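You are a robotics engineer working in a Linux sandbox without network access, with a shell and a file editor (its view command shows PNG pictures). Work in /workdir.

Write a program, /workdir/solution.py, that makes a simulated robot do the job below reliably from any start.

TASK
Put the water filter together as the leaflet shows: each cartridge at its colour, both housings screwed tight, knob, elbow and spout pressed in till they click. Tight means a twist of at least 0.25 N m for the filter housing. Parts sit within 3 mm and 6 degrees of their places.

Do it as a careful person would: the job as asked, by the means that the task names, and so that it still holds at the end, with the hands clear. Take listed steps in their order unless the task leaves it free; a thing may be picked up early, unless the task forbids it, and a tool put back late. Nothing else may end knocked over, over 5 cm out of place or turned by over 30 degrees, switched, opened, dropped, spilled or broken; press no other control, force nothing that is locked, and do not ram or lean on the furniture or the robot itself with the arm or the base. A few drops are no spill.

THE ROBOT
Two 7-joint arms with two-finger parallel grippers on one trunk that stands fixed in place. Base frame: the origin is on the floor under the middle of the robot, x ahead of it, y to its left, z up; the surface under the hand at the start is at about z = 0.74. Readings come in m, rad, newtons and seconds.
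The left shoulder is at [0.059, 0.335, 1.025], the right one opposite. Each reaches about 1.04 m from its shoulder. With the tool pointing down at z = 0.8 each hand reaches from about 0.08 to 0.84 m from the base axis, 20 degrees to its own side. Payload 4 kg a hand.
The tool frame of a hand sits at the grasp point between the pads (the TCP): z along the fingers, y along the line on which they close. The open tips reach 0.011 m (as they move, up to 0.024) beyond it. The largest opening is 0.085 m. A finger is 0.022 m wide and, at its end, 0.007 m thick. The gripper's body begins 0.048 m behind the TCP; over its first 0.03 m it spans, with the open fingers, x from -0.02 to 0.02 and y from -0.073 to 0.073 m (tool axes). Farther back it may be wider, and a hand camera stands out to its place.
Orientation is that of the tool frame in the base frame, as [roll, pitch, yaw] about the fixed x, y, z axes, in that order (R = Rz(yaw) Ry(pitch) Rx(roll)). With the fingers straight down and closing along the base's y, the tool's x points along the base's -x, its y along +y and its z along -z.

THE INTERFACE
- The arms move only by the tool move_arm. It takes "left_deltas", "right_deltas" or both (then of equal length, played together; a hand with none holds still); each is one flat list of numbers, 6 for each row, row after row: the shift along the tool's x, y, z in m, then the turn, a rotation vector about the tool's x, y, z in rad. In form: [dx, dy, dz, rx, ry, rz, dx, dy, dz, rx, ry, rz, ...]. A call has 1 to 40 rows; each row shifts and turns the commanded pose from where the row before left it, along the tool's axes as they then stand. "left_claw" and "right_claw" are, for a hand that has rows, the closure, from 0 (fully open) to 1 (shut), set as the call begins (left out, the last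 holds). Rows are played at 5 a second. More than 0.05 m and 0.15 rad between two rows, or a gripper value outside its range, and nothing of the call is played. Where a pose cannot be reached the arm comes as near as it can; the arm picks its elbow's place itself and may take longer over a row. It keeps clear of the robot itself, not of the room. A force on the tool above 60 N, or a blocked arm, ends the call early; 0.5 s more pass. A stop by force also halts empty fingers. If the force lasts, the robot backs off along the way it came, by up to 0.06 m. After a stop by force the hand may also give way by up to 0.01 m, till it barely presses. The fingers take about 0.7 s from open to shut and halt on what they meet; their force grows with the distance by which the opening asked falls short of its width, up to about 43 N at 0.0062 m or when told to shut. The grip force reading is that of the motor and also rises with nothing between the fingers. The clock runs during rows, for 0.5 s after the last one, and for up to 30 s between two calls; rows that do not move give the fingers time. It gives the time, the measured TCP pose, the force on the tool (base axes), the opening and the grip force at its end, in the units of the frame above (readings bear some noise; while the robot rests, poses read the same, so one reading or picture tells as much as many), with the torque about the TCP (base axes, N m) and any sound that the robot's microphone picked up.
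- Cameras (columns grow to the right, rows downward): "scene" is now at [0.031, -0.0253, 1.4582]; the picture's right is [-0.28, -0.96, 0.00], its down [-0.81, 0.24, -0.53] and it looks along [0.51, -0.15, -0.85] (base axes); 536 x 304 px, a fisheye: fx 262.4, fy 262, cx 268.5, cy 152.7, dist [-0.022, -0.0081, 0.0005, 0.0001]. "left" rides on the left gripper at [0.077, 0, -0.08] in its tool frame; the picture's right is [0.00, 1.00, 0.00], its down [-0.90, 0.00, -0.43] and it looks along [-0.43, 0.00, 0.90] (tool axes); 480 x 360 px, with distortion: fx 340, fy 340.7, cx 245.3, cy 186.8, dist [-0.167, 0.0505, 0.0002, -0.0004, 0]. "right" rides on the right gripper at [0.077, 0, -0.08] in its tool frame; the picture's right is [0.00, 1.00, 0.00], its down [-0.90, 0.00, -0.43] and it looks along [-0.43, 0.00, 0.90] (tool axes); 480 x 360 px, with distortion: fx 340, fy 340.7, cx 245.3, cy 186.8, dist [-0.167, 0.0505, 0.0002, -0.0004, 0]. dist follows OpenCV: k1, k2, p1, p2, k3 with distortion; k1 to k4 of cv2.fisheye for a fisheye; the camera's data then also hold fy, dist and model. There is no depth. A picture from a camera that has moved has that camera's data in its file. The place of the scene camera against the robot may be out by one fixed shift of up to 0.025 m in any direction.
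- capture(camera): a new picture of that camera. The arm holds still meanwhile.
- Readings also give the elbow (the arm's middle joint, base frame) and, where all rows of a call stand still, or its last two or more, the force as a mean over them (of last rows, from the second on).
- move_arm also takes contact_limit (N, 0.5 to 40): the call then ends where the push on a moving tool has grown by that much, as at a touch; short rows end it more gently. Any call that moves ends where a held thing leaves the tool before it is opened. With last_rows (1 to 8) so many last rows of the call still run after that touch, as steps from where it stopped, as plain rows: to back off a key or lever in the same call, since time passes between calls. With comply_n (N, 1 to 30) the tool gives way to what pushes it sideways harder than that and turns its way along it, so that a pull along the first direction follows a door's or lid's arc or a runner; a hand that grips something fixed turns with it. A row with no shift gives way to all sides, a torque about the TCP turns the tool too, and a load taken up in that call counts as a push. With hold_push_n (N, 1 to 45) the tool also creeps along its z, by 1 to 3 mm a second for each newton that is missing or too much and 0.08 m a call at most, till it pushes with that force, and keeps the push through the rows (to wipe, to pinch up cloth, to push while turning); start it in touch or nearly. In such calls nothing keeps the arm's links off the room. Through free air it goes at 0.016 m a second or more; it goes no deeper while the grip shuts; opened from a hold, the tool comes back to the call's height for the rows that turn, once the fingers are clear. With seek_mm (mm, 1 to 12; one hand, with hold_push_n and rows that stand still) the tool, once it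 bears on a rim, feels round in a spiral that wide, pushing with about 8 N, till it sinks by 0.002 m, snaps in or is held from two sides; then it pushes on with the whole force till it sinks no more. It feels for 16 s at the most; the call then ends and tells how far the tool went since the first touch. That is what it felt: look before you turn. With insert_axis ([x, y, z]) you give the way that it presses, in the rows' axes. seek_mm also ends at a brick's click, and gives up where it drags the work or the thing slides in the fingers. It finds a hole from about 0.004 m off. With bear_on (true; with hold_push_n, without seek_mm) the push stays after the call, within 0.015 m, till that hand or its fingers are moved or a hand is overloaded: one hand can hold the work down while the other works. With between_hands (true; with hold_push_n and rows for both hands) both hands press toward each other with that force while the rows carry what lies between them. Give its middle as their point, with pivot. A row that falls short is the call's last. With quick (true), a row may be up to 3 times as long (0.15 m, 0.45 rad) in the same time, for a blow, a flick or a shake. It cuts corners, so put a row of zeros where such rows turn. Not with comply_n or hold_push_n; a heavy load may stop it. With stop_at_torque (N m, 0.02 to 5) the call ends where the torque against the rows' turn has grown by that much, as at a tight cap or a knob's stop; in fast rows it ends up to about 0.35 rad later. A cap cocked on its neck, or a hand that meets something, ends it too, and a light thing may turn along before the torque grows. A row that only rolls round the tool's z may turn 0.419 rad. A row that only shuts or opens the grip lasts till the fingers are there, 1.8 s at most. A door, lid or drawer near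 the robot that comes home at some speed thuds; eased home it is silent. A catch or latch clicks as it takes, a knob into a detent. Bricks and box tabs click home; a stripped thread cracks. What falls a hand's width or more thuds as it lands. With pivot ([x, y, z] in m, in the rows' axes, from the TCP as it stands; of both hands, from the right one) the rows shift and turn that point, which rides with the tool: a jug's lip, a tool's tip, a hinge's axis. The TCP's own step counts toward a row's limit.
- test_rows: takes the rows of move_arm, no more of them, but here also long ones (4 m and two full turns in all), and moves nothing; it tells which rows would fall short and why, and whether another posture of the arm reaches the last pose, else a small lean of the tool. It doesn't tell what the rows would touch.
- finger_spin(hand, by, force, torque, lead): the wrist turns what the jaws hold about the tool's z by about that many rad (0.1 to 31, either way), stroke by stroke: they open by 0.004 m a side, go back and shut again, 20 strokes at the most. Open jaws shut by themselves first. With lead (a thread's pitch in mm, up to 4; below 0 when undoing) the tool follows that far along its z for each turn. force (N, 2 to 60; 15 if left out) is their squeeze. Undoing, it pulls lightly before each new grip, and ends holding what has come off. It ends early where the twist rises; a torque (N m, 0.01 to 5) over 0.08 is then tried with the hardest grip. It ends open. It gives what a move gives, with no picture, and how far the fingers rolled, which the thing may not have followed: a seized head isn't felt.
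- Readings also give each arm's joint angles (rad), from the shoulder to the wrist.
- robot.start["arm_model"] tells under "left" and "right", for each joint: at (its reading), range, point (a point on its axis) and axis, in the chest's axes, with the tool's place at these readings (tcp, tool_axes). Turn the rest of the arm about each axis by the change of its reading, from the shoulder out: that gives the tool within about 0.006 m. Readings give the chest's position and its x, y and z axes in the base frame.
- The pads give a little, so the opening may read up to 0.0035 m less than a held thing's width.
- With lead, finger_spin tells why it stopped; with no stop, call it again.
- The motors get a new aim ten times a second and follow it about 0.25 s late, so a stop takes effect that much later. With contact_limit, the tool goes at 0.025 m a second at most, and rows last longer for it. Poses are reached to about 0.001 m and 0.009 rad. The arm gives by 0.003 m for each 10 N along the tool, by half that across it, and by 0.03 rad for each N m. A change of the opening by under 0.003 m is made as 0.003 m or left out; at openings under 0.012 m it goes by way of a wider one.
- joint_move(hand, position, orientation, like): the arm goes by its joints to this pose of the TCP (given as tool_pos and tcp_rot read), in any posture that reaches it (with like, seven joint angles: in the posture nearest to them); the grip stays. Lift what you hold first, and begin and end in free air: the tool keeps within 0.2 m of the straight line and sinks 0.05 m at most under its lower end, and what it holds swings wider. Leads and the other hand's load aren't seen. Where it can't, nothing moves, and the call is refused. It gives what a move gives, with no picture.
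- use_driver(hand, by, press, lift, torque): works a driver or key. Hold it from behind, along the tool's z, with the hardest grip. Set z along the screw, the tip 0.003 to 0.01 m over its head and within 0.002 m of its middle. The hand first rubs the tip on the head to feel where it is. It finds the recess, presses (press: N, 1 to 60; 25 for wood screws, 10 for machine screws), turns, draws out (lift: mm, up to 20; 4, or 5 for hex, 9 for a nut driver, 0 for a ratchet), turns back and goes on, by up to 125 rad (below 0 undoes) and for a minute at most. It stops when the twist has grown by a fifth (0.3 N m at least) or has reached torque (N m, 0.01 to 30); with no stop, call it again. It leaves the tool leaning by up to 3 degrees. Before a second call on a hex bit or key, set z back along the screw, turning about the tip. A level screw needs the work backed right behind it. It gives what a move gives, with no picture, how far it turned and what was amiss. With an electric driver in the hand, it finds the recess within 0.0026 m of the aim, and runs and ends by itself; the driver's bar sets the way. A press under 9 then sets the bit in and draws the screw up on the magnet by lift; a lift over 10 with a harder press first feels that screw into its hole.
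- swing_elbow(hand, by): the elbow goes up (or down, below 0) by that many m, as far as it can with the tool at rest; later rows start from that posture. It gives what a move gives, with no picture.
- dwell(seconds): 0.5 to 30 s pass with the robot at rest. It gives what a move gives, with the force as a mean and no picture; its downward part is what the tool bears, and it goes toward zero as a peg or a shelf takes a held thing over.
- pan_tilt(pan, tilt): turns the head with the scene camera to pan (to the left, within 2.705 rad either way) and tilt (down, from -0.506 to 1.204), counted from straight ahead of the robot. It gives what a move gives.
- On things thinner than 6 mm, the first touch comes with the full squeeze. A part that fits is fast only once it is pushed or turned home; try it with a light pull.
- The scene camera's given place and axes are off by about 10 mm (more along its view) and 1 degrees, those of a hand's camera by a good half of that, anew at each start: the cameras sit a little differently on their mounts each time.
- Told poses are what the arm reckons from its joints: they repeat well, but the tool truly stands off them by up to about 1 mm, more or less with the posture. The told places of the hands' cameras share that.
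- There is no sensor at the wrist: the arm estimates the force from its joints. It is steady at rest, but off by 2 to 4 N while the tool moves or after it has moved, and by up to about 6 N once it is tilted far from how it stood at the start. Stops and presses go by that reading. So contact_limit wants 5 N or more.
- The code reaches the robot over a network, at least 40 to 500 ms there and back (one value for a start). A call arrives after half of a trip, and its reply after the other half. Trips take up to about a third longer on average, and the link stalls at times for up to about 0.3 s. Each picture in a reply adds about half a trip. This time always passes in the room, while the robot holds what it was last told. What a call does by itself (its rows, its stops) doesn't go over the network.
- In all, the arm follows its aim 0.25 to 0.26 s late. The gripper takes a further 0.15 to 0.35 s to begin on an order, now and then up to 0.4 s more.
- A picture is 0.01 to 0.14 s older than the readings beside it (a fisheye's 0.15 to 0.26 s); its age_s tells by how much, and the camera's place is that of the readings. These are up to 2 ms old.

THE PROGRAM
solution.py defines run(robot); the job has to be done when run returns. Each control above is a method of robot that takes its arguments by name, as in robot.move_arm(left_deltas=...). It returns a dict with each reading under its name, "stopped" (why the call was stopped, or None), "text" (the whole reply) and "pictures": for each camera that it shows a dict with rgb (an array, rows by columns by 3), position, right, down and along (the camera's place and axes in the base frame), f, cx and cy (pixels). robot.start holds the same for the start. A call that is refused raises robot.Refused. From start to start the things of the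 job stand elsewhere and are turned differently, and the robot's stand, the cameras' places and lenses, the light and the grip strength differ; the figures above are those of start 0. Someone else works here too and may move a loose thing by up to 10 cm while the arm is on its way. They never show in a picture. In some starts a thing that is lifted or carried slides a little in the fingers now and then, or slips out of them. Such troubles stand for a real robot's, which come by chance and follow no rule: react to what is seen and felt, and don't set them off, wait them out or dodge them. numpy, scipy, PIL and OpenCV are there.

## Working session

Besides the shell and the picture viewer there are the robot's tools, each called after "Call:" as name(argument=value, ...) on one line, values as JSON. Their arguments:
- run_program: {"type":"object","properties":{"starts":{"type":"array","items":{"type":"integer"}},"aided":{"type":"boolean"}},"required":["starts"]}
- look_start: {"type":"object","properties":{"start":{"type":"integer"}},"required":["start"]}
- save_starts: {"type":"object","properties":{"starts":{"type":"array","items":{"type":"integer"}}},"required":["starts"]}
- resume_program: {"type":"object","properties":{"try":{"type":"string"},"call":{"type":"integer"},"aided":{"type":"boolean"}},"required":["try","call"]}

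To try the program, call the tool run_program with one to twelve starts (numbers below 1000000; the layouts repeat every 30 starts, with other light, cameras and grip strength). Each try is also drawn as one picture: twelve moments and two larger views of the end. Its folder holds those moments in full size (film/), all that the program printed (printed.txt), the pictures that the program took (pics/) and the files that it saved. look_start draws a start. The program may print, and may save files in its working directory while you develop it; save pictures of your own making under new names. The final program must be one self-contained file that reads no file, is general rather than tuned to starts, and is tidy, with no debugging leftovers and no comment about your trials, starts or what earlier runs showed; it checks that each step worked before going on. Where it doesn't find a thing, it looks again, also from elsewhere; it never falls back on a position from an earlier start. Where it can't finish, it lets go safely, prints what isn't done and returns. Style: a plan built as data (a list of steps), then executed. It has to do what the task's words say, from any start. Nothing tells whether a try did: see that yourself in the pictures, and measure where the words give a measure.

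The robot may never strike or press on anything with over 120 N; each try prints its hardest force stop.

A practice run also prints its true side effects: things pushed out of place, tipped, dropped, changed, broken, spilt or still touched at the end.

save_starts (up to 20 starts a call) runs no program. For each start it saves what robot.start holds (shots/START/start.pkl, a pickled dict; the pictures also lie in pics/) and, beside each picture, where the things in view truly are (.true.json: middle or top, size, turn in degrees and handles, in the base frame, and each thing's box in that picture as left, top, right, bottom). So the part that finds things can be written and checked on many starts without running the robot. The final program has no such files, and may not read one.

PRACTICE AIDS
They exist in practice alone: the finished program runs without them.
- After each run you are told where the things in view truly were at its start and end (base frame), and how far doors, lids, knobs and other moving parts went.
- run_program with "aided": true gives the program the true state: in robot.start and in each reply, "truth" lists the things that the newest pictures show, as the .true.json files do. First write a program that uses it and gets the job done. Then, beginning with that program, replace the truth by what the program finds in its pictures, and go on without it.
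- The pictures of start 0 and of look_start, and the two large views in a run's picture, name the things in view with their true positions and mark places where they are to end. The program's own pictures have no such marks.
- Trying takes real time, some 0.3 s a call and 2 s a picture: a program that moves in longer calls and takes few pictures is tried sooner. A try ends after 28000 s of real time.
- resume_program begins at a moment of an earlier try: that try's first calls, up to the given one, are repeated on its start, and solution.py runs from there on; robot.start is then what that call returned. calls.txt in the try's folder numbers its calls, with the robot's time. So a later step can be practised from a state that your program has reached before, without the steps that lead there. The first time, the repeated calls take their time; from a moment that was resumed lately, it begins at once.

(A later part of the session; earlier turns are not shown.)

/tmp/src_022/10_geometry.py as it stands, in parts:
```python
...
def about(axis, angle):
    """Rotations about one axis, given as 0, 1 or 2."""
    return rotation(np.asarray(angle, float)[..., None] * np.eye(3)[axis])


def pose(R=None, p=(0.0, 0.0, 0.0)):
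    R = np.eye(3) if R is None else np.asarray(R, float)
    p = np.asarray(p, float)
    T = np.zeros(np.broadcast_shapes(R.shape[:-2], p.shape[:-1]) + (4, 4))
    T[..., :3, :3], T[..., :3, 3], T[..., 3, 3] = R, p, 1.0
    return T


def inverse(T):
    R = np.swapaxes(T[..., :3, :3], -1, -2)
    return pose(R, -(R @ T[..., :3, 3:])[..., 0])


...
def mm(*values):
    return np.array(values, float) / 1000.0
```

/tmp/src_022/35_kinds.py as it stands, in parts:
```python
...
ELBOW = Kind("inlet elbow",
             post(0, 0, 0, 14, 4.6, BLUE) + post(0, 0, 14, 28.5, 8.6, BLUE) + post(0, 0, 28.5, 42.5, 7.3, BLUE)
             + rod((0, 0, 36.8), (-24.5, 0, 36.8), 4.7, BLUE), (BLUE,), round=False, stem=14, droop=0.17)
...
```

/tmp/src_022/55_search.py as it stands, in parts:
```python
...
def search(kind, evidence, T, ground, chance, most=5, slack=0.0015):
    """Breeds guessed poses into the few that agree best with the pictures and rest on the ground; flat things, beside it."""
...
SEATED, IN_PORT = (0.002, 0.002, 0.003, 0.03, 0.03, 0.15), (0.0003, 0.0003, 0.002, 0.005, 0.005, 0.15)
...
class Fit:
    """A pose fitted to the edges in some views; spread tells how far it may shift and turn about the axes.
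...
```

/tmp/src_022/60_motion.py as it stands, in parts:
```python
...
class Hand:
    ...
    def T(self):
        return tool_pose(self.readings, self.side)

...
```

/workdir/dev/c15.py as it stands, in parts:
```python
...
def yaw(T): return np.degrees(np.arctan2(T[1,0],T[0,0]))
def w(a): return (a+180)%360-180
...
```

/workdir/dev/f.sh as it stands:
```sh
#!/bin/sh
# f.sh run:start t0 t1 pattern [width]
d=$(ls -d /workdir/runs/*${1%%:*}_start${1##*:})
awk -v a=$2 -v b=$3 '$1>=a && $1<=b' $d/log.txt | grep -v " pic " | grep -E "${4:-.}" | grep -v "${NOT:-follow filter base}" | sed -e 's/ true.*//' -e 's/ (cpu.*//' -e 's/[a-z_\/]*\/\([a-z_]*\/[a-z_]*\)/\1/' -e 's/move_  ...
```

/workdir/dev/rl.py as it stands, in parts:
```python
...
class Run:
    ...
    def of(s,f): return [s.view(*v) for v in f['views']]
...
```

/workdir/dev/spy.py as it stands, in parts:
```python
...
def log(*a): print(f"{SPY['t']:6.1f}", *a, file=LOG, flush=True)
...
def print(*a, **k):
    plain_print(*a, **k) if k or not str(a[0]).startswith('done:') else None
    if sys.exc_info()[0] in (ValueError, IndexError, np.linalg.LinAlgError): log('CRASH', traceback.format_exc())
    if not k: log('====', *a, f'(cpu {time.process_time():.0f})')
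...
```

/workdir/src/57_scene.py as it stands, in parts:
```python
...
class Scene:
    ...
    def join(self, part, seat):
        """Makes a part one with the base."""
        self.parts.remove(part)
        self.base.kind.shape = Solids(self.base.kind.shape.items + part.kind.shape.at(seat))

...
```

```bash
cd /workdir/dev; export OMP_NUM_THREADS=1 OPENBLAS_NUM_THREADS=1; cat > c23.py <<'E'
from c15 import *
for k in sys.argv[1:]:
    R=Run(k); last=None; out=[]; prev=None
    for f in R.follows:
        if 'inlet' in f['kind'] and 'inspect' in f['where']:
            key=tuple(v[0] for v in f['views'])
            if key==last:
                V=R.of(f); tr={t['name']:t for v in V for t in v.truth or []}; seat=f['T']
                fit=max((Fit(ELBOW,seat@pose(about(2,a),mm(0,0,1)),V,f['others'],IN_PORT) for a in np.linspace(-.3,.3,7)),key=lambda x:x.share)
                out.append(f"{key} true {w(tr['inlet elbow']['yaw']-tr['filter base']['yaw']):+.0f} z{tr['inlet elbow']['centre'][2]*1000:.0f} meas {w(yaw(fit.T)-yaw(seat)):+.1f} be {w(yaw(seat)-tr['filter base']['yaw']):+.1f}")
            last=key if key!=last else None
    print(k); print('  '+'\n  '.join(out))
E
python3 c23.py 022:278 022:297 022:284 022:289; grep -E "swivel" ../runs/022_start297/log.txt | grep -v "pic\|follow\|swing" | cut -c1-150 | head -12
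```

```text
022:278
  (135, 136) true -6 z809 meas -7.0 be +0.2
  (138, 139) true +12 z809 meas +9.6 be +0.3
  (141, 142) true +7 z809 meas +6.7 be +0.2
  (144, 145) true +4 z809 meas +3.4 be +0.2
  (146, 147) true +4 z809 meas +4.4 be +0.1
  (149, 150) true +3 z809 meas +0.9 be +0.3
  (152, 153) true +3 z808 meas +1.1 be +0.2
022:297
  (145, 146) true -5 z809 meas -4.2 be -0.2
  (148, 149) true +8 z809 meas +6.5 be -0.1
  (151, 152) true +4 z809 meas +3.4 be -0.1
  (154, 155) true +4 z808 meas +3.0 be -0.0
022:284
  (119, 120) true -42 z809 meas -7.4 be -0.4
  (121, 122) true -42 z809 meas -15.2 be -0.5
  (131, 132) true +1 z809 meas +1.6 be -0.5
  (135, 136) true +1 z808 meas +1.7 be -0.4
022:289
  (314, 315) true +2 z809 meas +3.9 be -0.3
  (318, 319) true +2 z809 meas +3.2 be -0.1
  (322, 323) true +2 z808 meas +4.4 be +0.1
1585.8 # 681 press_home/swivel/reach_over/jaws L move_ 1 left_claw=0.64 | p -134.9 -6.0 153.2 | F -0.8 -1.2 2.5 | M 0.10 0.23 -0.02 | w 30.4 g0  
1600.7 # 684 press_home/swivel/feel/play L move_ 13 contact_limit=8.00 | p -107.9 11.2 102.6 | F -0.7 -0.9 2.6 | M 0.09 0.08 0.04 | w 30.4 g0  
1602.3 # 685 press_home/swivel/shut L move_ 1 left_claw=1.00 | p -107.8 11.2 102.4 | F -0.7 -0.8 2.6 | M 0.07 0.08 0.03 | w 14.4 g49  
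1603.6 # 686 press_home/swivel L move_ 3  | p -108.0 11.0 102.3 | F -2.7 -1.1 0.0 | M 0.10 -0.25 0.05 | w 14.4 g48  
1605.0 # 687 press_home/swivel/jaws L move_ 1 left_claw=0.64 | p -108.0 11.0 102.2 | F -2.7 -0.8 0.0 | M 0.10 -0.23 0.07 | w 31.2 g0  
1606.4 # 688 swivel/retreat/slide/play L move_ 3  | p -118.3 7.3 161.9 | F -0.3 -0.5 2.3 | M 0.06 0.00 0.04 | w 31.2 g0  
1644.7 # 698 press_home/swivel/reach_over/jaws L move_ 1 left_claw=0.64 | p -135.0 -5.1 153.4 | F -1.7 0.8 0.6 | M -0.12 -0.02 0.00 | w 31.2 g0  
1659.7 # 701 press_home/swivel/feel/play L move_ 14 contact_limit=8.00 | p -108.5 10.1 102.7 | F -0.5 0.0 2.5 | M 0.18 0.05 -0.02 | w 31.2 g0  
1661.3 # 702 press_home/swivel/shut L move_ 1 left_claw=1.00 | p -108.5 10.2 103.2 | F -0.8 0.0 3.2 | M 0.15 0.00 -0.03 | w 14.4 g49  
1662.7 # 703 press_home/swivel L move_ 3  | p -108.3 10.9 103.0 | F -2.6 1.1 5.0 | M -0.06 -0.09 -0.14 | w 14.4 g49  
1664.1 # 704 press_home/swivel/jaws L move_ 1 left_claw=0.64 | p -108.3 10.8 103.0 | F -2.4 1.0 3.5 | M -0.07 -0.07 -0.15 | w 30.8 g0  
1665.5 # 705 swivel/retreat/slide/play L move_ 3  | p -119.0 8.0 162.5 | F -1.6 -1.1 2.4 | M 0.20 0.00 -0.18 | w 30.8 g0  
```

```bash
cd /workdir/dev; export OMP_NUM_THREADS=1 OPENBLAS_NUM_THREADS=1; cat > c24.py <<'E'
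from c15 import *
import re
for run in sys.argv[1:]:
  for d in sorted(glob.glob(f'../runs/{run}_start*')):
    L=open(d+'/log.txt').read().split('\n'); S=[l for l in L if re.search(r'press_home/swivel [LR]',l)]
    if not S: continue
    R=Run(run+':'+d.split('start')[-1]); V=[v for v in R.views.values()]
    def true(v):
        tr={t['name']:t for t in v['truth'] or []}
        return w(tr['inlet elbow']['yaw']-tr['filter base']['yaw']) if 'inlet elbow' in tr and 'filter base' in tr else None
    base=[f for f in R.follows if f['kind']=='filter base']
    for l in S:
        n=int(l.split()[2]); side='left' if ' L ' in l else 'right'
        before=[v for v in V if v['n']<n and true(v) is not None][-1]; after=[v for v in V if v['n']>n and true(v) is not None][0]
        own=[v for v in V if v['n']<n and v['side']==side]
        B=[f for f in base if f['n']<n][-1]['out']; T=inverse(B)@own[-1]['tool']
        meas=[f for f in R.follows if 'inlet' in f['kind'] and f['n']<n][-2:]; m=max(meas,key=lambda f:f['share'])
        print(d[-3:],side[0],f"true {true(before):+.0f} -> {true(after):+.0f} loose meas {w(yaw(m['out'])-yaw(B)):+.1f} rows {l.split()[6]} close-dir {np.degrees(np.arctan2(T[1,1],T[0,1]))%180:.0f} z {T[:3,2].round(1)}")
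E
python3 c24.py 020 021 022
```

```text
222 r true +3 -> -7 loose meas +3.3 rows 3 close-dir 75 z [ 0.  0. -1.]
222 r true -7 -> +9 loose meas -5.1 rows 3 close-dir 105 z [ 0. -0. -1.]
222 r true +9 -> +5 loose meas +5.5 rows 3 close-dir 105 z [ 0. -0. -1.]
240 l true -5 -> +1 loose meas -4.6 rows 3 close-dir 75 z [ 0. -0. -1.]
243 r true +3 -> +1 loose meas +2.4 rows 2 close-dir 105 z [ 0. -0. -1.]
249 r true -7 -> +0 loose meas -7.7 rows 4 close-dir 75 z [-0. -0. -1.]
256 r true -4 -> -4 loose meas -3.1 rows 2 close-dir 90 z [ 0.  0. -1.]
257 r true -3 -> +11 loose meas -4.5 rows 3 close-dir 105 z [ 0. -0. -1.]
257 r true +11 -> +2 loose meas +12.6 rows 4 close-dir 105 z [ 0.  0. -1.]
262 r true -7 -> -2 loose meas -8.0 rows 4 close-dir 76 z [-0.  0. -1.]
278 l true -6 -> +12 loose meas -7.3 rows 4 close-dir 105 z [ 0.2  0.1 -1. ]
278 l true +12 -> +7 loose meas +10.1 rows 3 close-dir 105 z [ 0.2  0.  -1. ]
278 l true +7 -> +4 loose meas +6.7 rows 3 close-dir 105 z [ 0.2  0.  -1. ]
278 l true +4 -> +3 loose meas +4.1 rows 2 close-dir 105 z [ 0.2  0.1 -1. ]
289 r true +2 -> +2 loose meas +3.1 rows 3 close-dir 104 z [-0.  0. -1.]
297 l true -5 -> +8 loose meas -7.8 rows 3 close-dir 105 z [ 0.2  0.  -1. ]
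297 l true +8 -> +4 loose meas +6.0 rows 3 close-dir 105 z [ 0.2  0.  -1. ]
```

```bash
cd /workdir/dev; export OMP_NUM_THREADS=1 OPENBLAS_NUM_THREADS=1; ./f.sh 022:284 1225 1296 "#|elbow" 150 | grep -v "swing" | tail -14; echo; t=$(grep "==== centring.*made out" ../runs/022_start275/log.txt | awk '{print int($1)}'); ./f.sh 022:275 $((t-40)) $((t+1)) "#|ring" 170 | grep -v swing | tail -6; t=$(grep "==== elbow.*closed to" ../runs/022_start283/log.txt | awk '{print int($1)}'); ./f.sh 022:283 $((t-20)) $((t+1)) "#|elbow" 170 | grep -v swing | tail -6
```

```text
1245.1 inlet elbow mg [115, 116] share 0.68 n 77 moved -0.8 -1.7 0.9 8.8deg ERR -0.9 -2.4 1.0 tilt 1.2/3 yaw -1.2
1253.7 # 534 feel R 8 c8 | p -115.1 13.6 117.1 | F 1.0 -1.9 0.6 | w 14.0 g47 
1253.7 inlet elbow mg [117, 118] share 0.69 n 44 moved 0.5 1.8 -0.0 0.9deg ERR -0.1 -1.0 0.9 tilt 0.6/4 yaw -0.5
1260.8 # 537 feel R 1 c8 | p -116.5 14.4 117.9 | F 1.3 -2.6 0.7 | w 14.0 g47 
1262.3 # 538 feel R 5 c8 | p -116.5 13.5 113.1 | F -0.4 -3.1 0.4 | w 14.0 g47 STOP 4
1280.4 # 539 lower/seek R 6 hold_push_n=9 seek_mm=3.50 | p -116.7 14.9 102.0 | F 4.1 -5.6 8.1 | w 14.0 g47 
1281.6 # 540 feel R 2 c8 | p -116.3 14.3 101.7 | F 2.9 -6.1 14.4 | w 14.0 g47 
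1283.3 # 541 let_go/jaws R 1 right_claw=0.71 | p -116.3 14.2 100.7 | F 0.0 -2.8 1.2 | w 24.8 g0 
1284.3 # 542 insert/let_go R 1 | p -113.2 17.5 92.3 | F 3.9 -3.6 2.2 | w 25.2 g2 
1286.0 # 543 feel R 5 c8 | p -127.8 20.5 109.7 | F 1.4 -1.2 -0.3 | w 24.8 g0 
1287.1 # 544 slide R 2 | p -161.2 22.6 149.8 | F 1.8 -1.0 -1.0 | w 24.8 g0 
1295.9 inlet elbow inspect [119, 120] share 0.50 n 31 moved 0.3 0.8 -4.0 14.8deg ERR 2.6 -1.4 -1.6 tilt 4.3/0 yaw 28.0
1295.9 inlet elbow inspect [119, 120] share 1 n 66 moved -0.4 0.9 0.8 42.8deg ERR -1.0 -0.1 1.4 tilt 4.3/0 yaw -1.1
1295.9 ==== elbow clicked into the blue port: the inlet elbow is not home

 610.5 # 270 close_in/shut R 1 right_claw=1 | p 31.2 -100.9 37.8 | F -0.1 2.3 4.6 | w 40.7 g47 
 612.5 # 271 slide R 3 | p 30.0 -100.5 123.0 | F -0.5 1.8 1.5 | w 40.7 g46 
 620.7 centring ring mg [84, 85] share 0.82 n 117 moved -0.9 -1.0 -2.6 0.7deg ERR -0.0 -0.3 -2.4 tilt 0.6/0
 626.6 # 276 feel R 7 c8 | p 46.2 14.2 181.5 | F -0.6 1.9 3.0 | w 40.7 g46 
 626.6 centring ring mg [86, 87] share 0.64 n 88 moved -0.2 -0.1 0.3 0.8deg ERR -0.3 -0.2 -2.5 tilt 0.9/1
 626.6 ==== centring ring on the resin cartridge: the centring ring cannot be made out in the fingers
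1238.6 inlet elbow locate [115] share 0.79 n 60 moved -1.9 -0.7 0.5 1.6deg ERR -1.5 0.0 -0.7 tilt 90.1/91 yaw -0.8
1242.6 # 547 feel R 13 c8 | p 147.9 -154.2 54.7 | F -1.1 1.6 2.4 | w 40.7 g0 
1242.6 inlet elbow locate [115, 116] share 0.81 n 140 moved 0.0 0.3 -0.2 0.1deg ERR -1.5 0.3 -0.9 tilt 90.1/91 yaw -0.9
1245.8 # 549 feel R 8 c8 | p 168.0 -166.0 28.5 | F 0.0 0.7 2.5 | w 40.7 g0 
1247.3 # 550 close_in/shut R 1 right_claw=1 | p 167.3 -168.5 34.1 | F 0.2 -1.2 7.9 | w 0.0 g31 
1247.3 ==== elbow clicked into the blue port: the right hand closed to 0 mm, not to 17 mm
```

```bash
cd /workdir; ls; wc -l src/*; cat build.sh; cat src/75_job*
```

```text
build.sh
data
dev
pics
runs
shots
solution.py
src
start0
tools
v
    10 src/00_head.py
    95 src/10_geometry.py
   167 src/20_solids.py
    51 src/30_things.py
    93 src/35_kinds.py
    89 src/40_arm.py
   212 src/50_view.py
   171 src/55_search.py
   242 src/57_scene.py
   262 src/60_motion.py
   222 src/62_grips.py
   186 src/70_lookout.py
   459 src/75_job.py
    41 src/80_plan.py
  2300 total
#!/bin/sh
cd /workdir
if [ -n "$1" ]; then cat src/*.py dev/spy.py $2 > solution.py; else cat src/*.py > solution.py; fi
python3 -c "import ast;ast.parse(open('solution.py').read())" && wc -l solution.py
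# ---------------------------------------------------------------- the work

STROKE, TWIST = 2.1, 0.5
DEEPER = {SEAL: 0.003, CENTRER: 0.0015}

# Ways of the closed fingertips at a sealing ring: how far out from its seat towards its high side, and how high.
WIPE, NUDGE = mm((21, 23), (21, 18.5), (25, 13), (29, 1)), mm((-50, 20), (-50, 2), (-30, 2))


def deviation(T, seat, kind):
    """How far a pose is from a seat: sideways, upwards, in its tilt and, unless the kind is round, in its turn."""
    D = inverse(seat) @ T
    return np.hypot(*D[:2, 3]), D[2, 3], angle_between(D[:3, 2], UP), 0.0 if kind.round else np.arctan2(D[1, 0], D[0, 0])


class Job(Lookout):
    """Takes the parts up and fits them to the base."""

    def seat_of(self, step):
        return self.scene.base.T @ pose(p=mm(*step.seat))

    def at_seat(self, step, within):
        """The parts of the step's kind that are known to lie no farther than this beside its seat."""
        return [part for part in self.scene.parts if part.kind is step.kind and part.T is not None
                and deviation(part.T, self.seat_of(step), part.kind)[0] < within]

    def turned(self, step, T, angle):
        """A pose turned clockwise about a seat's axis, and lowered as by a thread."""
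        axis = self.seat_of(step)
        return axis @ pose(about(2, -angle), -0.0005 * angle * UP) @ inverse(axis) @ T

    def look_at_seat(self, hand, step, height, wanted=2, keep_clear=()):
        """Views of a spot over a seat from so many sides, each set right by what it shows of the base.

        This hand stays where it is, the other one goes round if need be.
        """
        point, helper = mm(*step.seat) + height * UP, self.other(hand)
        spots = apply(self.scene.base.T, [point, point - min(height, 0.02) * UP])
        views = [self.view(one) for one in (hand, helper)[:wanted] if one.faces(spots[0])]
        shown = self.scene.track_base(views, point)
        while len(shown) < wanted and len(views) < 4 and self.watch(helper, spots, [view.eye for view in views], keep_clear):
            views.append(self.view(helper))
            shown = self.scene.track_base(shown + views[-1:], point)
        if not shown:
            self.base_lost = True
            raise Mishap("the base is not where it was")
        return shown

    # Picking up, passing on and putting down.

    def close_in(self, hand, part, grip, distances, locate):
        """Nears a part along the fingers, measuring its place anew before each leg, and grips it."""
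        for distance in distances:
            locate()
            if hand.feel(backed(part.T @ grip.T, distance)) > 0.004:
                raise Mishap(f"the {hand.side} hand met something on its way to the {part.kind.name}")
        hand.shut(grip.width)

    def take(self, hand, part, grip):
        way_out, views, planned = FITTINGS[part.kind].way_out, [], part.middle
        settled = part.T[2, 2] > 0.9995 and part.kind is not SEAL or part.kind.stem and abs(part.T[2, 2]) < 0.01

        def locate():
            views.append(self.view(hand))
            share = self.scene.track(part, views, STANDING if settled else LYING)
            moved = np.linalg.norm(part.middle - planned)
            if not share or moved > 0.007:
                raise (Moved if share > 0.6 and moved < 0.012 else Mishap)(f"the {part.kind.name} is not where it was")
            if part.kind is KNOB and socket_on_top(part.T, views):
                part.turn_over()
                raise Moved("the knob lies the other way round")

        self.park(self.other(hand))
        hand.jaws(grip.opening)
        self.travel(hand, way_out(part.T @ grip.T))
        try:
            self.close_in(hand, part, grip, (0.035, -DEEPER.get(part.kind, 0.0)), locate)
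        except Mishap as trouble:
            if not isinstance(trouble, Moved):
                hand.shunned.append(part.T @ grip.T)
                part.lose()
            raise
        part.fast = self.scene.on_base(part) and hand.feel(shifted(hand.T, 0.015 * UP), force=12.0) > 0.006
        if part.fast:
            hand.jaws(grip.opening)
            raise Mishap(f"the {part.kind.name} is held fast")
        part.rest, part.swivelled = part.T[:3, :3], False
        hand.part, hand.grip, hand.refuge = part, grip, way_out(part.T @ grip.T)[-1]
        hand.retreat()

    def let_go(self, hand, release):
        """Opens the jaws, gives way to whatever they meet in that, and draws back."""
        hand.part, before = None, hand.T
        hand.jaws(hand.grip.width + release)
        hand.rows([0, 1.3 * difference(before, hand.T)[1], 0, 0, 0, 0])
        hand.refuge = backed(hand.T, 0.075)
        hand.feel(backed(hand.T, 0.024))
        hand.retreat()

    def measure_grip(self, hand, views):
        part = hand.part
        part.T = hand.T @ inverse(hand.grip.T)
        if not self.scene.track(part, views, HELD, hand.T[:3, :3]):
            raise Mishap(f"the {part.kind.name} cannot be made out in the fingers")
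        hand.grip = hand.grip._replace(T=inverse(part.T) @ hand.T)

    def hand_over(self, giver, grip):
        """Holds the part out, so that the other hand takes it with this grip."""
        taker, part, count = self.other(giver), giver.part, 4000
        spots = pose(Rotation.random(count, self.chance).as_matrix(),
                     self.chance.uniform(mm(430, -150, 880), mm(700, 150, 1080), (count, 3)))
        ways = {giver: lambda T: [T, backed(T, 0.075)], taker: lambda T: [backed(T, 0.09), T]}
        cost = 3 * spots[:, 2, 3]
        for hand, held in (giver, giver.grip), (taker, grip):
            usable = np.isfinite(cost)
            tools = spots[usable] @ held.T
            cost[usable] += rated(hand, tools[None], [held[1:]], ways[hand], self.fixtures(part), 1.9, 0.03)[0]
            cost[usable] += 10 * np.maximum(0.15 - hand.outward * backed(tools, hand.arm.hand)[:, 1, 3], 0)
        if not np.isfinite(cost.min()):
            raise Mishap("the hands find no place to meet")
        self.park(taker)
        self.travel(giver, ways[giver](spots[cost.argmin()] @ giver.grip.T))
        taker.jaws(grip.opening)
        self.travel(taker, ways[taker](part.T @ grip.T))
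        self.close_in(taker, part, grip, (0.03, 0.0), lambda: self.measure_grip(giver, list(map(self.view, self.hands))))
        taker.part, taker.grip, taker.refuge = part, grip, None
        self.let_go(giver, FITTINGS[part.kind].release)

    def set_down(self, hand, planner=None):
        """Lays the held part on a free spot of the board; with a planner, on one from which it can be fitted."""
        part, board, count = hand.part, self.scene.board, 1500
        kind, fitting, upright = part.kind, FITTINGS[part.kind], self.chance.random(count) < 0.3
        R = any_turns(count, self.chance) @ np.where(upright[:, None, None], np.eye(3), part.rest)
        T = pose(R, apply(board.T, self.chance.uniform(mm(-260, -120, 0), mm(260, 80, 0), (count, 3))) - R @ kind.middle)
        foot, lowest = ((apply(T, balls[:, :3])[..., 2] - balls[:, 3]).min(axis=1)
                        for balls in (kind.balls, carried(hand.grip.T, hand.balls())))
        T = shifted(T, (TABLE_HEIGHT + BOARD_TOP / 1000 + 0.002 - lowest)[:, None] * UP)
        obstacles = self.fixtures(part)
        around = Solids(self.scene.solids(part, board)[1:] + board.solids()[2:])
        room = (around.distance(apply(T, kind.balls[:, :3]), 0.1) - kind.balls[:, 3]).min(axis=1)
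        cost = rated(hand, (T @ hand.grip.T)[None], [hand.grip[1:]], fitting.way_out, obstacles, 1.65, 0.0)[0]
        cost += np.where((room > 0.015) & (foot < lowest + 0.02), 200 * (foot - lowest) - 15 * room, np.inf)
        cost += upright * (3.0 if kind.stem else 0.3)
        cost += 4 * np.linalg.norm(T[:, :2, 3] - mm(550, 0), axis=1) + self.chance.random(count) * 0.5
        best = [k for k in np.argsort(cost)[:12] if np.isfinite(cost[k])]
        if not best:
            raise Mishap(f"there is no free spot for the {kind.name}")
        spot = T[next((k for k in best if planner and np.isfinite(planner.best_pick(T[k], obstacles)[0])), best[0])]
        tool = spot @ hand.grip.T
        self.park(self.other(hand))
        self.travel(hand, fitting.way_out(tool)[::-1])
        hand.feel(shifted(tool, -0.003 * UP))
        self.let_go(hand, fitting.release)
        views = [self.view(hand)]
        if self.scene.track(part, views, ADRIFT):
            part.T = self.scene.fit(part, part.T, views).T
        else:
            part.lose()

    # Fitting.

    def fetch(self, step, planner):
        """Picks up the part of the step's kind that suits its seat best; returns the hand that holds it."""
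        options = []
        for part in self.at_seat(step, 0.04) or self.at_seat(step, np.inf):
            cost, hand, grip = planner.best_pick(part.T, self.fixtures(part))
            if hand is None:
                cost, hand, grip = planner.any_pick(part.T, self.fixtures(part), self.chance)
                cost += 10
            towards_seat = np.sign(step.seat[0]) * place(inverse(self.scene.base.T), part.middle)[0]
            options.append((cost - 6 * towards_seat, hand, part, grip))
        _, hand, part, grip = min(options, key=lambda option: option[0])
        if hand is None:
            part.lose()
            raise Mishap(f"there is no way to grip the {part.kind.name}")
        self.take(hand, part, grip)
        return hand

    def bring(self, step):
        """Gets a part to the step's seat, passing it from hand to hand or laying it down anew if need be."""
        planner = Planner(self.hands, FITTINGS[step.kind], self.seat_of(step))
        for _ in range(5):
            hand = next((hand for hand in self.hands if hand.part), None)
            if hand is None:
                self.find_lost(step.kind)
                hand = self.fetch(step, planner)
            part, obstacles = hand.part, self.fixtures(hand.part)
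            cost, tool = planner.best_seating(hand, hand.grip, obstacles)
            passing, grip = planner.best_taking(self.other(hand), hand.grip, obstacles) if cost > 1.5 else (np.inf, None)
            if passing < cost:
                self.hand_over(hand, grip)
            elif np.isfinite(cost):
                self.insert(hand, step, tool)
                return part
            else:
                self.set_down(hand, planner)
        raise Mishap(f"the {step.kind.name} could not be got into a grip that fits")

    def hover(self, hand, tools, height):
        """Takes the held part to this height over its seat, for the first of these seating poses that can be reached."""
        fitting = FITTINGS[hand.part.kind]
        cost = hand.rate(fitting.way_in(np.array(tools))[1:3], hand_balls(hand.width), self.fixtures(hand.part),
                         fitting.room - 0.002)
        tool = next(compress(tools, np.isfinite(cost)), None)
        if tool is None:
            raise Mishap(f"the {hand.part.kind.name} has shifted in the fingers")
        hand.feel(shifted(tool, height * UP))
        return tool

    def line_up(self, hand, step, height, keep_clear):
        """Brings the held part right over its seat, at this height; returns the tool's pose that would seat it."""
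        part = hand.part
        for _ in range(4):
            self.measure_grip(hand, self.look_at_seat(hand, step, height, 2, keep_clear))
            seat = self.seat_of(step)
            if part.kind.round:
                seat = pose(frame(seat[:3, 2], part.T[:3, 0]), seat[:3, 3])
            aside, above, tilt, turn = deviation(part.T, seat, part.kind)
            askew = max(tilt, abs(turn))
            as_held = [shifted(hand.T, seat[:3, 3] - part.T[:3, 3])] if askew < 0.06 else []
            tool = self.hover(hand, [seat @ hand.grip.T] + as_held, height)
            if aside < 0.0018 and askew < 0.04 and above < height + 0.006:
                break
        return tool

    def watch_arch(self, watcher, part, step, keep_clear=()):
        """Takes a camera to where it looks down along the plane of a spout's arch; tells whether it got there."""
        top = part.kind.probes[np.argsort(part.kind.probes[:, 2])[-4:], :3]
        sides = apply(self.seat_of(step), [(9, 0, 0)] + [(0, 9, 0)] * 3)
        return self.watch(watcher, apply(part.T, top), sides, keep_clear, 0.85)

    def true_up(self, hand, step, tool, height, keep_clear):
        """Turns the held part to point the right way, as seen from above; returns the tool's pose that would seat it."""
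        part, watcher, seat = hand.part, self.other(hand), self.seat_of(step)
        if self.watch_arch(watcher, part, step, keep_clear):
            for _ in range(3):
                turned = part.T @ pose(about(2, [-0.3, -0.15, 0.15, 0.3]))
                if self.scene.track(part, [self.view(watcher)], SEATED, elsewhere=turned) < 0.55:
                    break
                turn = deviation(part.T, seat, part.kind)[3]
                hand.grip = hand.grip._replace(T=inverse(seat) @ self.turned(step, tool, turn))
                tool = self.hover(hand, [seat @ hand.grip.T], height)
                if abs(turn) < 0.04:
                    break
        return tool

    def lower(self, hand, tool, height, enough, push=0):
        """Lowers the held part towards this height over its seat.

        If it sticks, the hand feels for the way in; then it pushes a push fit, and tries any other part a little aside.
        """
        def sticks():
            return hand.T[2, 3] > tool[2, 3] + enough

        hand.feel(shifted(tool, height * UP))
        if sticks():
            hand.seek()
            hand.feel(pose(tool[:3, :3], np.r_[hand.T[:2, 3], tool[2, 3] + height]))
        if sticks() and push:
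            hand.push(min(push, 25))
        for spot in shifted(tool, 0.0018 * about(2, np.arange(8) * np.pi / 4)[:, 0]):
            if sticks() and not push:
                hand.feel(shifted(spot, (hand.T[2, 3] - tool[2, 3] + 0.003) * UP), shifted(spot, height * UP))
        if sticks():
            raise Mishap(f"the {hand.part.kind.name} did not go in")

    def insert(self, hand, step, tool):
        part, fitting, watcher = hand.part, FITTINGS[step.kind], self.other(hand)
        way, seat = fitting.way_in(tool), self.seat_of(step)
        swept = [item for T in way[1:] for item in hand_solids(T, hand.width + 0.01)]
        self.park(watcher)
        self.travel(hand, way)
        heights = *fitting.entries, fitting.entries[0] + max(part.kind.heart[2] * bool(part.kind.stem), 0.015)
        self.watch(watcher, [place(seat, height * UP) for height in heights], [(way[1] @ hand.mount)[:3, 3]], swept)
        for entry, following in zip(fitting.entries, (*fitting.entries[1:], None)):
            tool = self.line_up(hand, step, entry + 0.004, swept)
            if following:
                self.lower(hand, tool, following + 0.004, following + 0.01)
        if part.kind is SPOUT:
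            tool = self.true_up(hand, step, tool, entry + 0.004, swept)
        self.lower(hand, tool, fitting.rest - 0.003, fitting.sunk, fitting.push)
        if fitting.push and not part.fast:
            hand.push(fitting.push)
        self.let_go(hand, fitting.release)

    def inspect(self, part, step):
        """Measures where a part lies that has been let go at its seat; how it is turned shows best from above."""
        heart = place(self.seat_of(step), part.kind.heart)
        hand = min(self.hands, key=lambda hand: np.linalg.norm(hand.T[:3, 3] - heart))
        if part.kind is ELBOW:
            top = place(self.seat_of(step), 2 * part.kind.middle[2] * UP)
            self.aim_camera(hand, top, top + 0.17 * UP + LEEWAY / 2, 20 * np.linalg.norm(LEEWAY, axis=1))
        if part.kind is SPOUT:
            self.watch_arch(self.other(hand), part, step)
        views = self.look_at_seat(hand, step, part.kind.heart[2])
        share = self.scene.track(part, views, SEATED if part.kind.stem else ADRIFT, elsewhere=[self.seat_of(step)])
        if not share:
            part.lose()
            raise Mishap(f"the {part.kind.name} is not at its seat")
        if part.kind is ELBOW and self.is_on(part, step):
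            self.scene.fit_in_port(part, self.seat_of(step), views, 0.85 * share)

    # Finishing what is on its seat but not yet home.

    def reach_over(self, part, step, offset, holds, gap, way=lambda T: [shifted(T, 0.06 * UP), T]):
        """Brings the best placed hand to the start of a way to a spot by a seat; returns it and the tool's pose there."""
        grips, seat = Grips(part.kind, holds, (gap,)), shifted(self.seat_of(step), offset)
        costs = np.array([rated(hand, seat @ grips.T, grips.jaws, way, self.fixtures(part), 1.65)
                          for hand in self.hands]) + grips.cost[:, None]
        if not np.isfinite(costs.min()):
            raise Mishap(f"no hand reaches the {part.kind.name} at its seat")
        side, *index = cheapest(costs)
        hand, grip = self.hands[side], grips.one(*index)
        self.park(self.other(hand))
        hand.jaws(grip.opening)
        self.travel(hand, way(seat @ grip.T))
        self.look_at_seat(hand, step, 0.0, 1, hand_solids(seat @ grip.T, grip.opening))
        return hand, shifted(self.seat_of(step), offset) @ grip.T

    def slip_down(self, part, step):
        """Nudges a sealing ring that hangs beside its seat nearer, or wipes its high side over the edge of the boss."""
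        seat = self.seat_of(step)
        beside = deviation(part.T, seat, part.kind)[0] > 0.005
        out = unit((seat[:3, 3] - place(part.T, 0.024 * UP)) * (1, 1, 0))
        spots = [r * out + z * UP for r, z in (NUDGE if beside else WIPE)]
        hand, tool = self.reach_over(part, step, spots[1], from_above(0, 5.7, steepest=20), 0)
        first, *rest = (shifted(tool, spot - spots[1]) for spot in spots)
        hand.feel(first)
        hand.feel(*rest, step=0.002, force=8.0 if beside else 22.0)
        hand.retreat()

    def swivel(self, part, step, holds, angle, push=0.0):
        """Turns a part clockwise in its port, and then pushes it down with up to this force."""
        hand, tool = self.reach_over(part, step, 0.001 * UP, holds, 8, lambda T: [backed(T, 0.06), T])
        if hand.feel(backed(tool, 0.02), tool) > 0.004:
            raise Mishap(f"the fingers did not get round the {part.kind.name}")
        opening, rest, clicks = hand.opening, hand.force, hand.clicks
        hand.shut(holds[0].width / 1000)
        count = int(abs(angle) / 0.05) + 1
        hand.rows([hand.giving_way(rest)] + [difference(tool, self.turned(step, tool, angle / count))] * count)
        if push:
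            hand.push(push)
        part.swivelled, part.fast = True, part.fast or hand.clicks > clicks
        hand.jaws(opening)
        hand.retreat()

    def turn_needed(self, part, step):
        """How far to swivel a part; what is measured after a first swivel is as much the camera's error as its own."""
        return deviation(part.T, self.seat_of(step), part.kind)[3] * (0.0 if part.fast else 0.5 if part.swivelled else 1.0)

    def push_home(self, part, step):
        """Turns a spout to point the right way and, unless that was far, pushes it down till it clicks."""
        turn = self.turn_needed(part, step)
        self.swivel(part, step, FITTINGS[SPOUT].holds[:1], turn, 52.0 * (abs(turn) < 0.1))

    def press_home(self, part, step):
        """Once a part points the right way, presses on its top till it clicks; a centring ring, till it is down."""
        turn = self.turn_needed(part, step)
        if abs(turn) > 0.035:
            return self.swivel(part, step, from_above(14.6, 36.5), turn)
        hand, tool = self.reach_over(part, step, 0 * UP, FITTINGS[part.kind].presses, 0)
        clicks = hand.clicks
        hand.feel(shifted(tool, 0.015 * UP), shifted(tool, -0.003 * UP))
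        for force in 40.0, 52.0:
            if hand.clicks == clicks:
                hand.push(force)
            if hand.clicks > clicks or part.kind is CENTRER and hand.T[2, 3] < tool[2, 3] + 0.0045:
                part.fast = True
                break
        hand.retreat()

    def screw_tight(self, part, step):
        """Turns a housing down its thread, stroke by stroke, till it bears a firm twist."""
        def arc(angle):
            count = int(abs(angle) / 0.135) + 1
            return [difference(tool, self.turned(step, tool, angle / count))] * count

        def way(T):
            return [shifted(T, 0.06 * UP)] + [self.turned(step, T, angle) for angle in np.linspace(0, STROKE, 5)]

        height = deviation(part.T, self.seat_of(step), part.kind)[1]
        hand, tool = self.reach_over(part, step, height * UP, from_above(48.5, 90, 14, steepest=20), 6, way)
        if hand.feel(shifted(tool, 0.04 * UP), tool) > 0.004:
            raise Mishap("the fingers did not get round the housing")
        opening = hand.opening
        for _ in range(16):
            idle, rest, start = hand.torque[2], hand.force, hand.T
            hand.shut(0.048)
            stuck = hand.rows([hand.giving_way(rest)] + arc(STROKE), stop_at_torque=TWIST)["stopped"]
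            for _ in range(6 if stuck else 0):
                if hand.torque[2] - idle > 1.2 * TWIST:
                    break
                hand.rows(arc(0.012)[0] + hand.giving_way(rest) / 2)
            loaded, easing = hand.torque[2], hand.giving_way(rest)
            hand.jaws(opening)
            part.fast = bool(stuck) and loaded - hand.torque[2] > 0.75 * TWIST
            if part.fast:
                break
            hand.rows([easing] + arc(-np.linalg.norm(difference(start, hand.T)[3:]) if stuck else -STROKE))
        hand.refuge = shifted(hand.T, 0.06 * UP)
        hand.retreat()

    # Steps.

    def is_on(self, part, step):
        """Whether a part is on its guide, if not yet home."""
        aside, above, tilt, turn = deviation(part.T, self.seat_of(step), part.kind)
        widest, steepest = {SEAL: (0.014, 0.5), CENTRER: (0.005, 0.3)}.get(part.kind, (0.005, 0.15))
        return aside < widest and tilt < steepest and above < FITTINGS[part.kind].sunk + 0.003 and abs(turn) < 0.5

    def is_home(self, part, step):
        aside, above, tilt, turn = deviation(part.T, self.seat_of(step), part.kind)
        if step.fastened:
            return part.fast and aside < 0.007 and above < 0.004 and max(tilt, abs(turn)) < 0.15
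        return aside < 0.003 and -0.005 < above < 0.002 and tilt < 0.09

    def advance(self, step, afresh):
        """Does what a step still lacks, and checks it; afresh, a part that lies on the seat is taken up again."""
        if self.base_lost:
            self.find_base()
        for hand in self.hands:
            if hand.part and afresh:
                self.set_down(hand)
        part = None
        if not any(hand.part for hand in self.hands):
            self.find_lost(step.kind)
            part = next(iter(self.at_seat(step, 0.016)), None)
        if part:
            self.inspect(part, step)
        stuck = part and not part.fast and (not step.finish or afresh and part.kind not in (CENTRER, HOUSING))
        if not part or not self.is_home(part, step) and (stuck or not self.is_on(part, step)):
            part = self.bring(step)
            self.inspect(part, step)
        for _ in range(3):
            if step.finish and self.is_on(part, step) and not self.is_home(part, step):
                step.finish(self, part, step)
                self.inspect(part, step)
        if not self.is_home(part, step):
            raise Mishap(f"the {part.kind.name} is not home")
        self.scene.join(part, pose(p=mm(*step.seat)))

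    def recover(self):
        """Takes both hands back into free air."""
        self.keep_above(None)
        for hand in self.hands:
            if hand.part is None and hand.width < hand.opening - 0.002:
                hand.jaws(hand.opening)
            if hand.refuge is not None and np.linalg.norm(hand.T[:3, 3] - hand.refuge[:3, 3]) > 0.005:
                hand.play([hand.refuge], 0.006)

    def withdraw(self):
        """Lays down what is still held, and takes the hands clear."""
        for hand in self.hands:
            if hand.part:
                self.set_down(hand)
        for hand in self.hands:
            self.park(hand)
```

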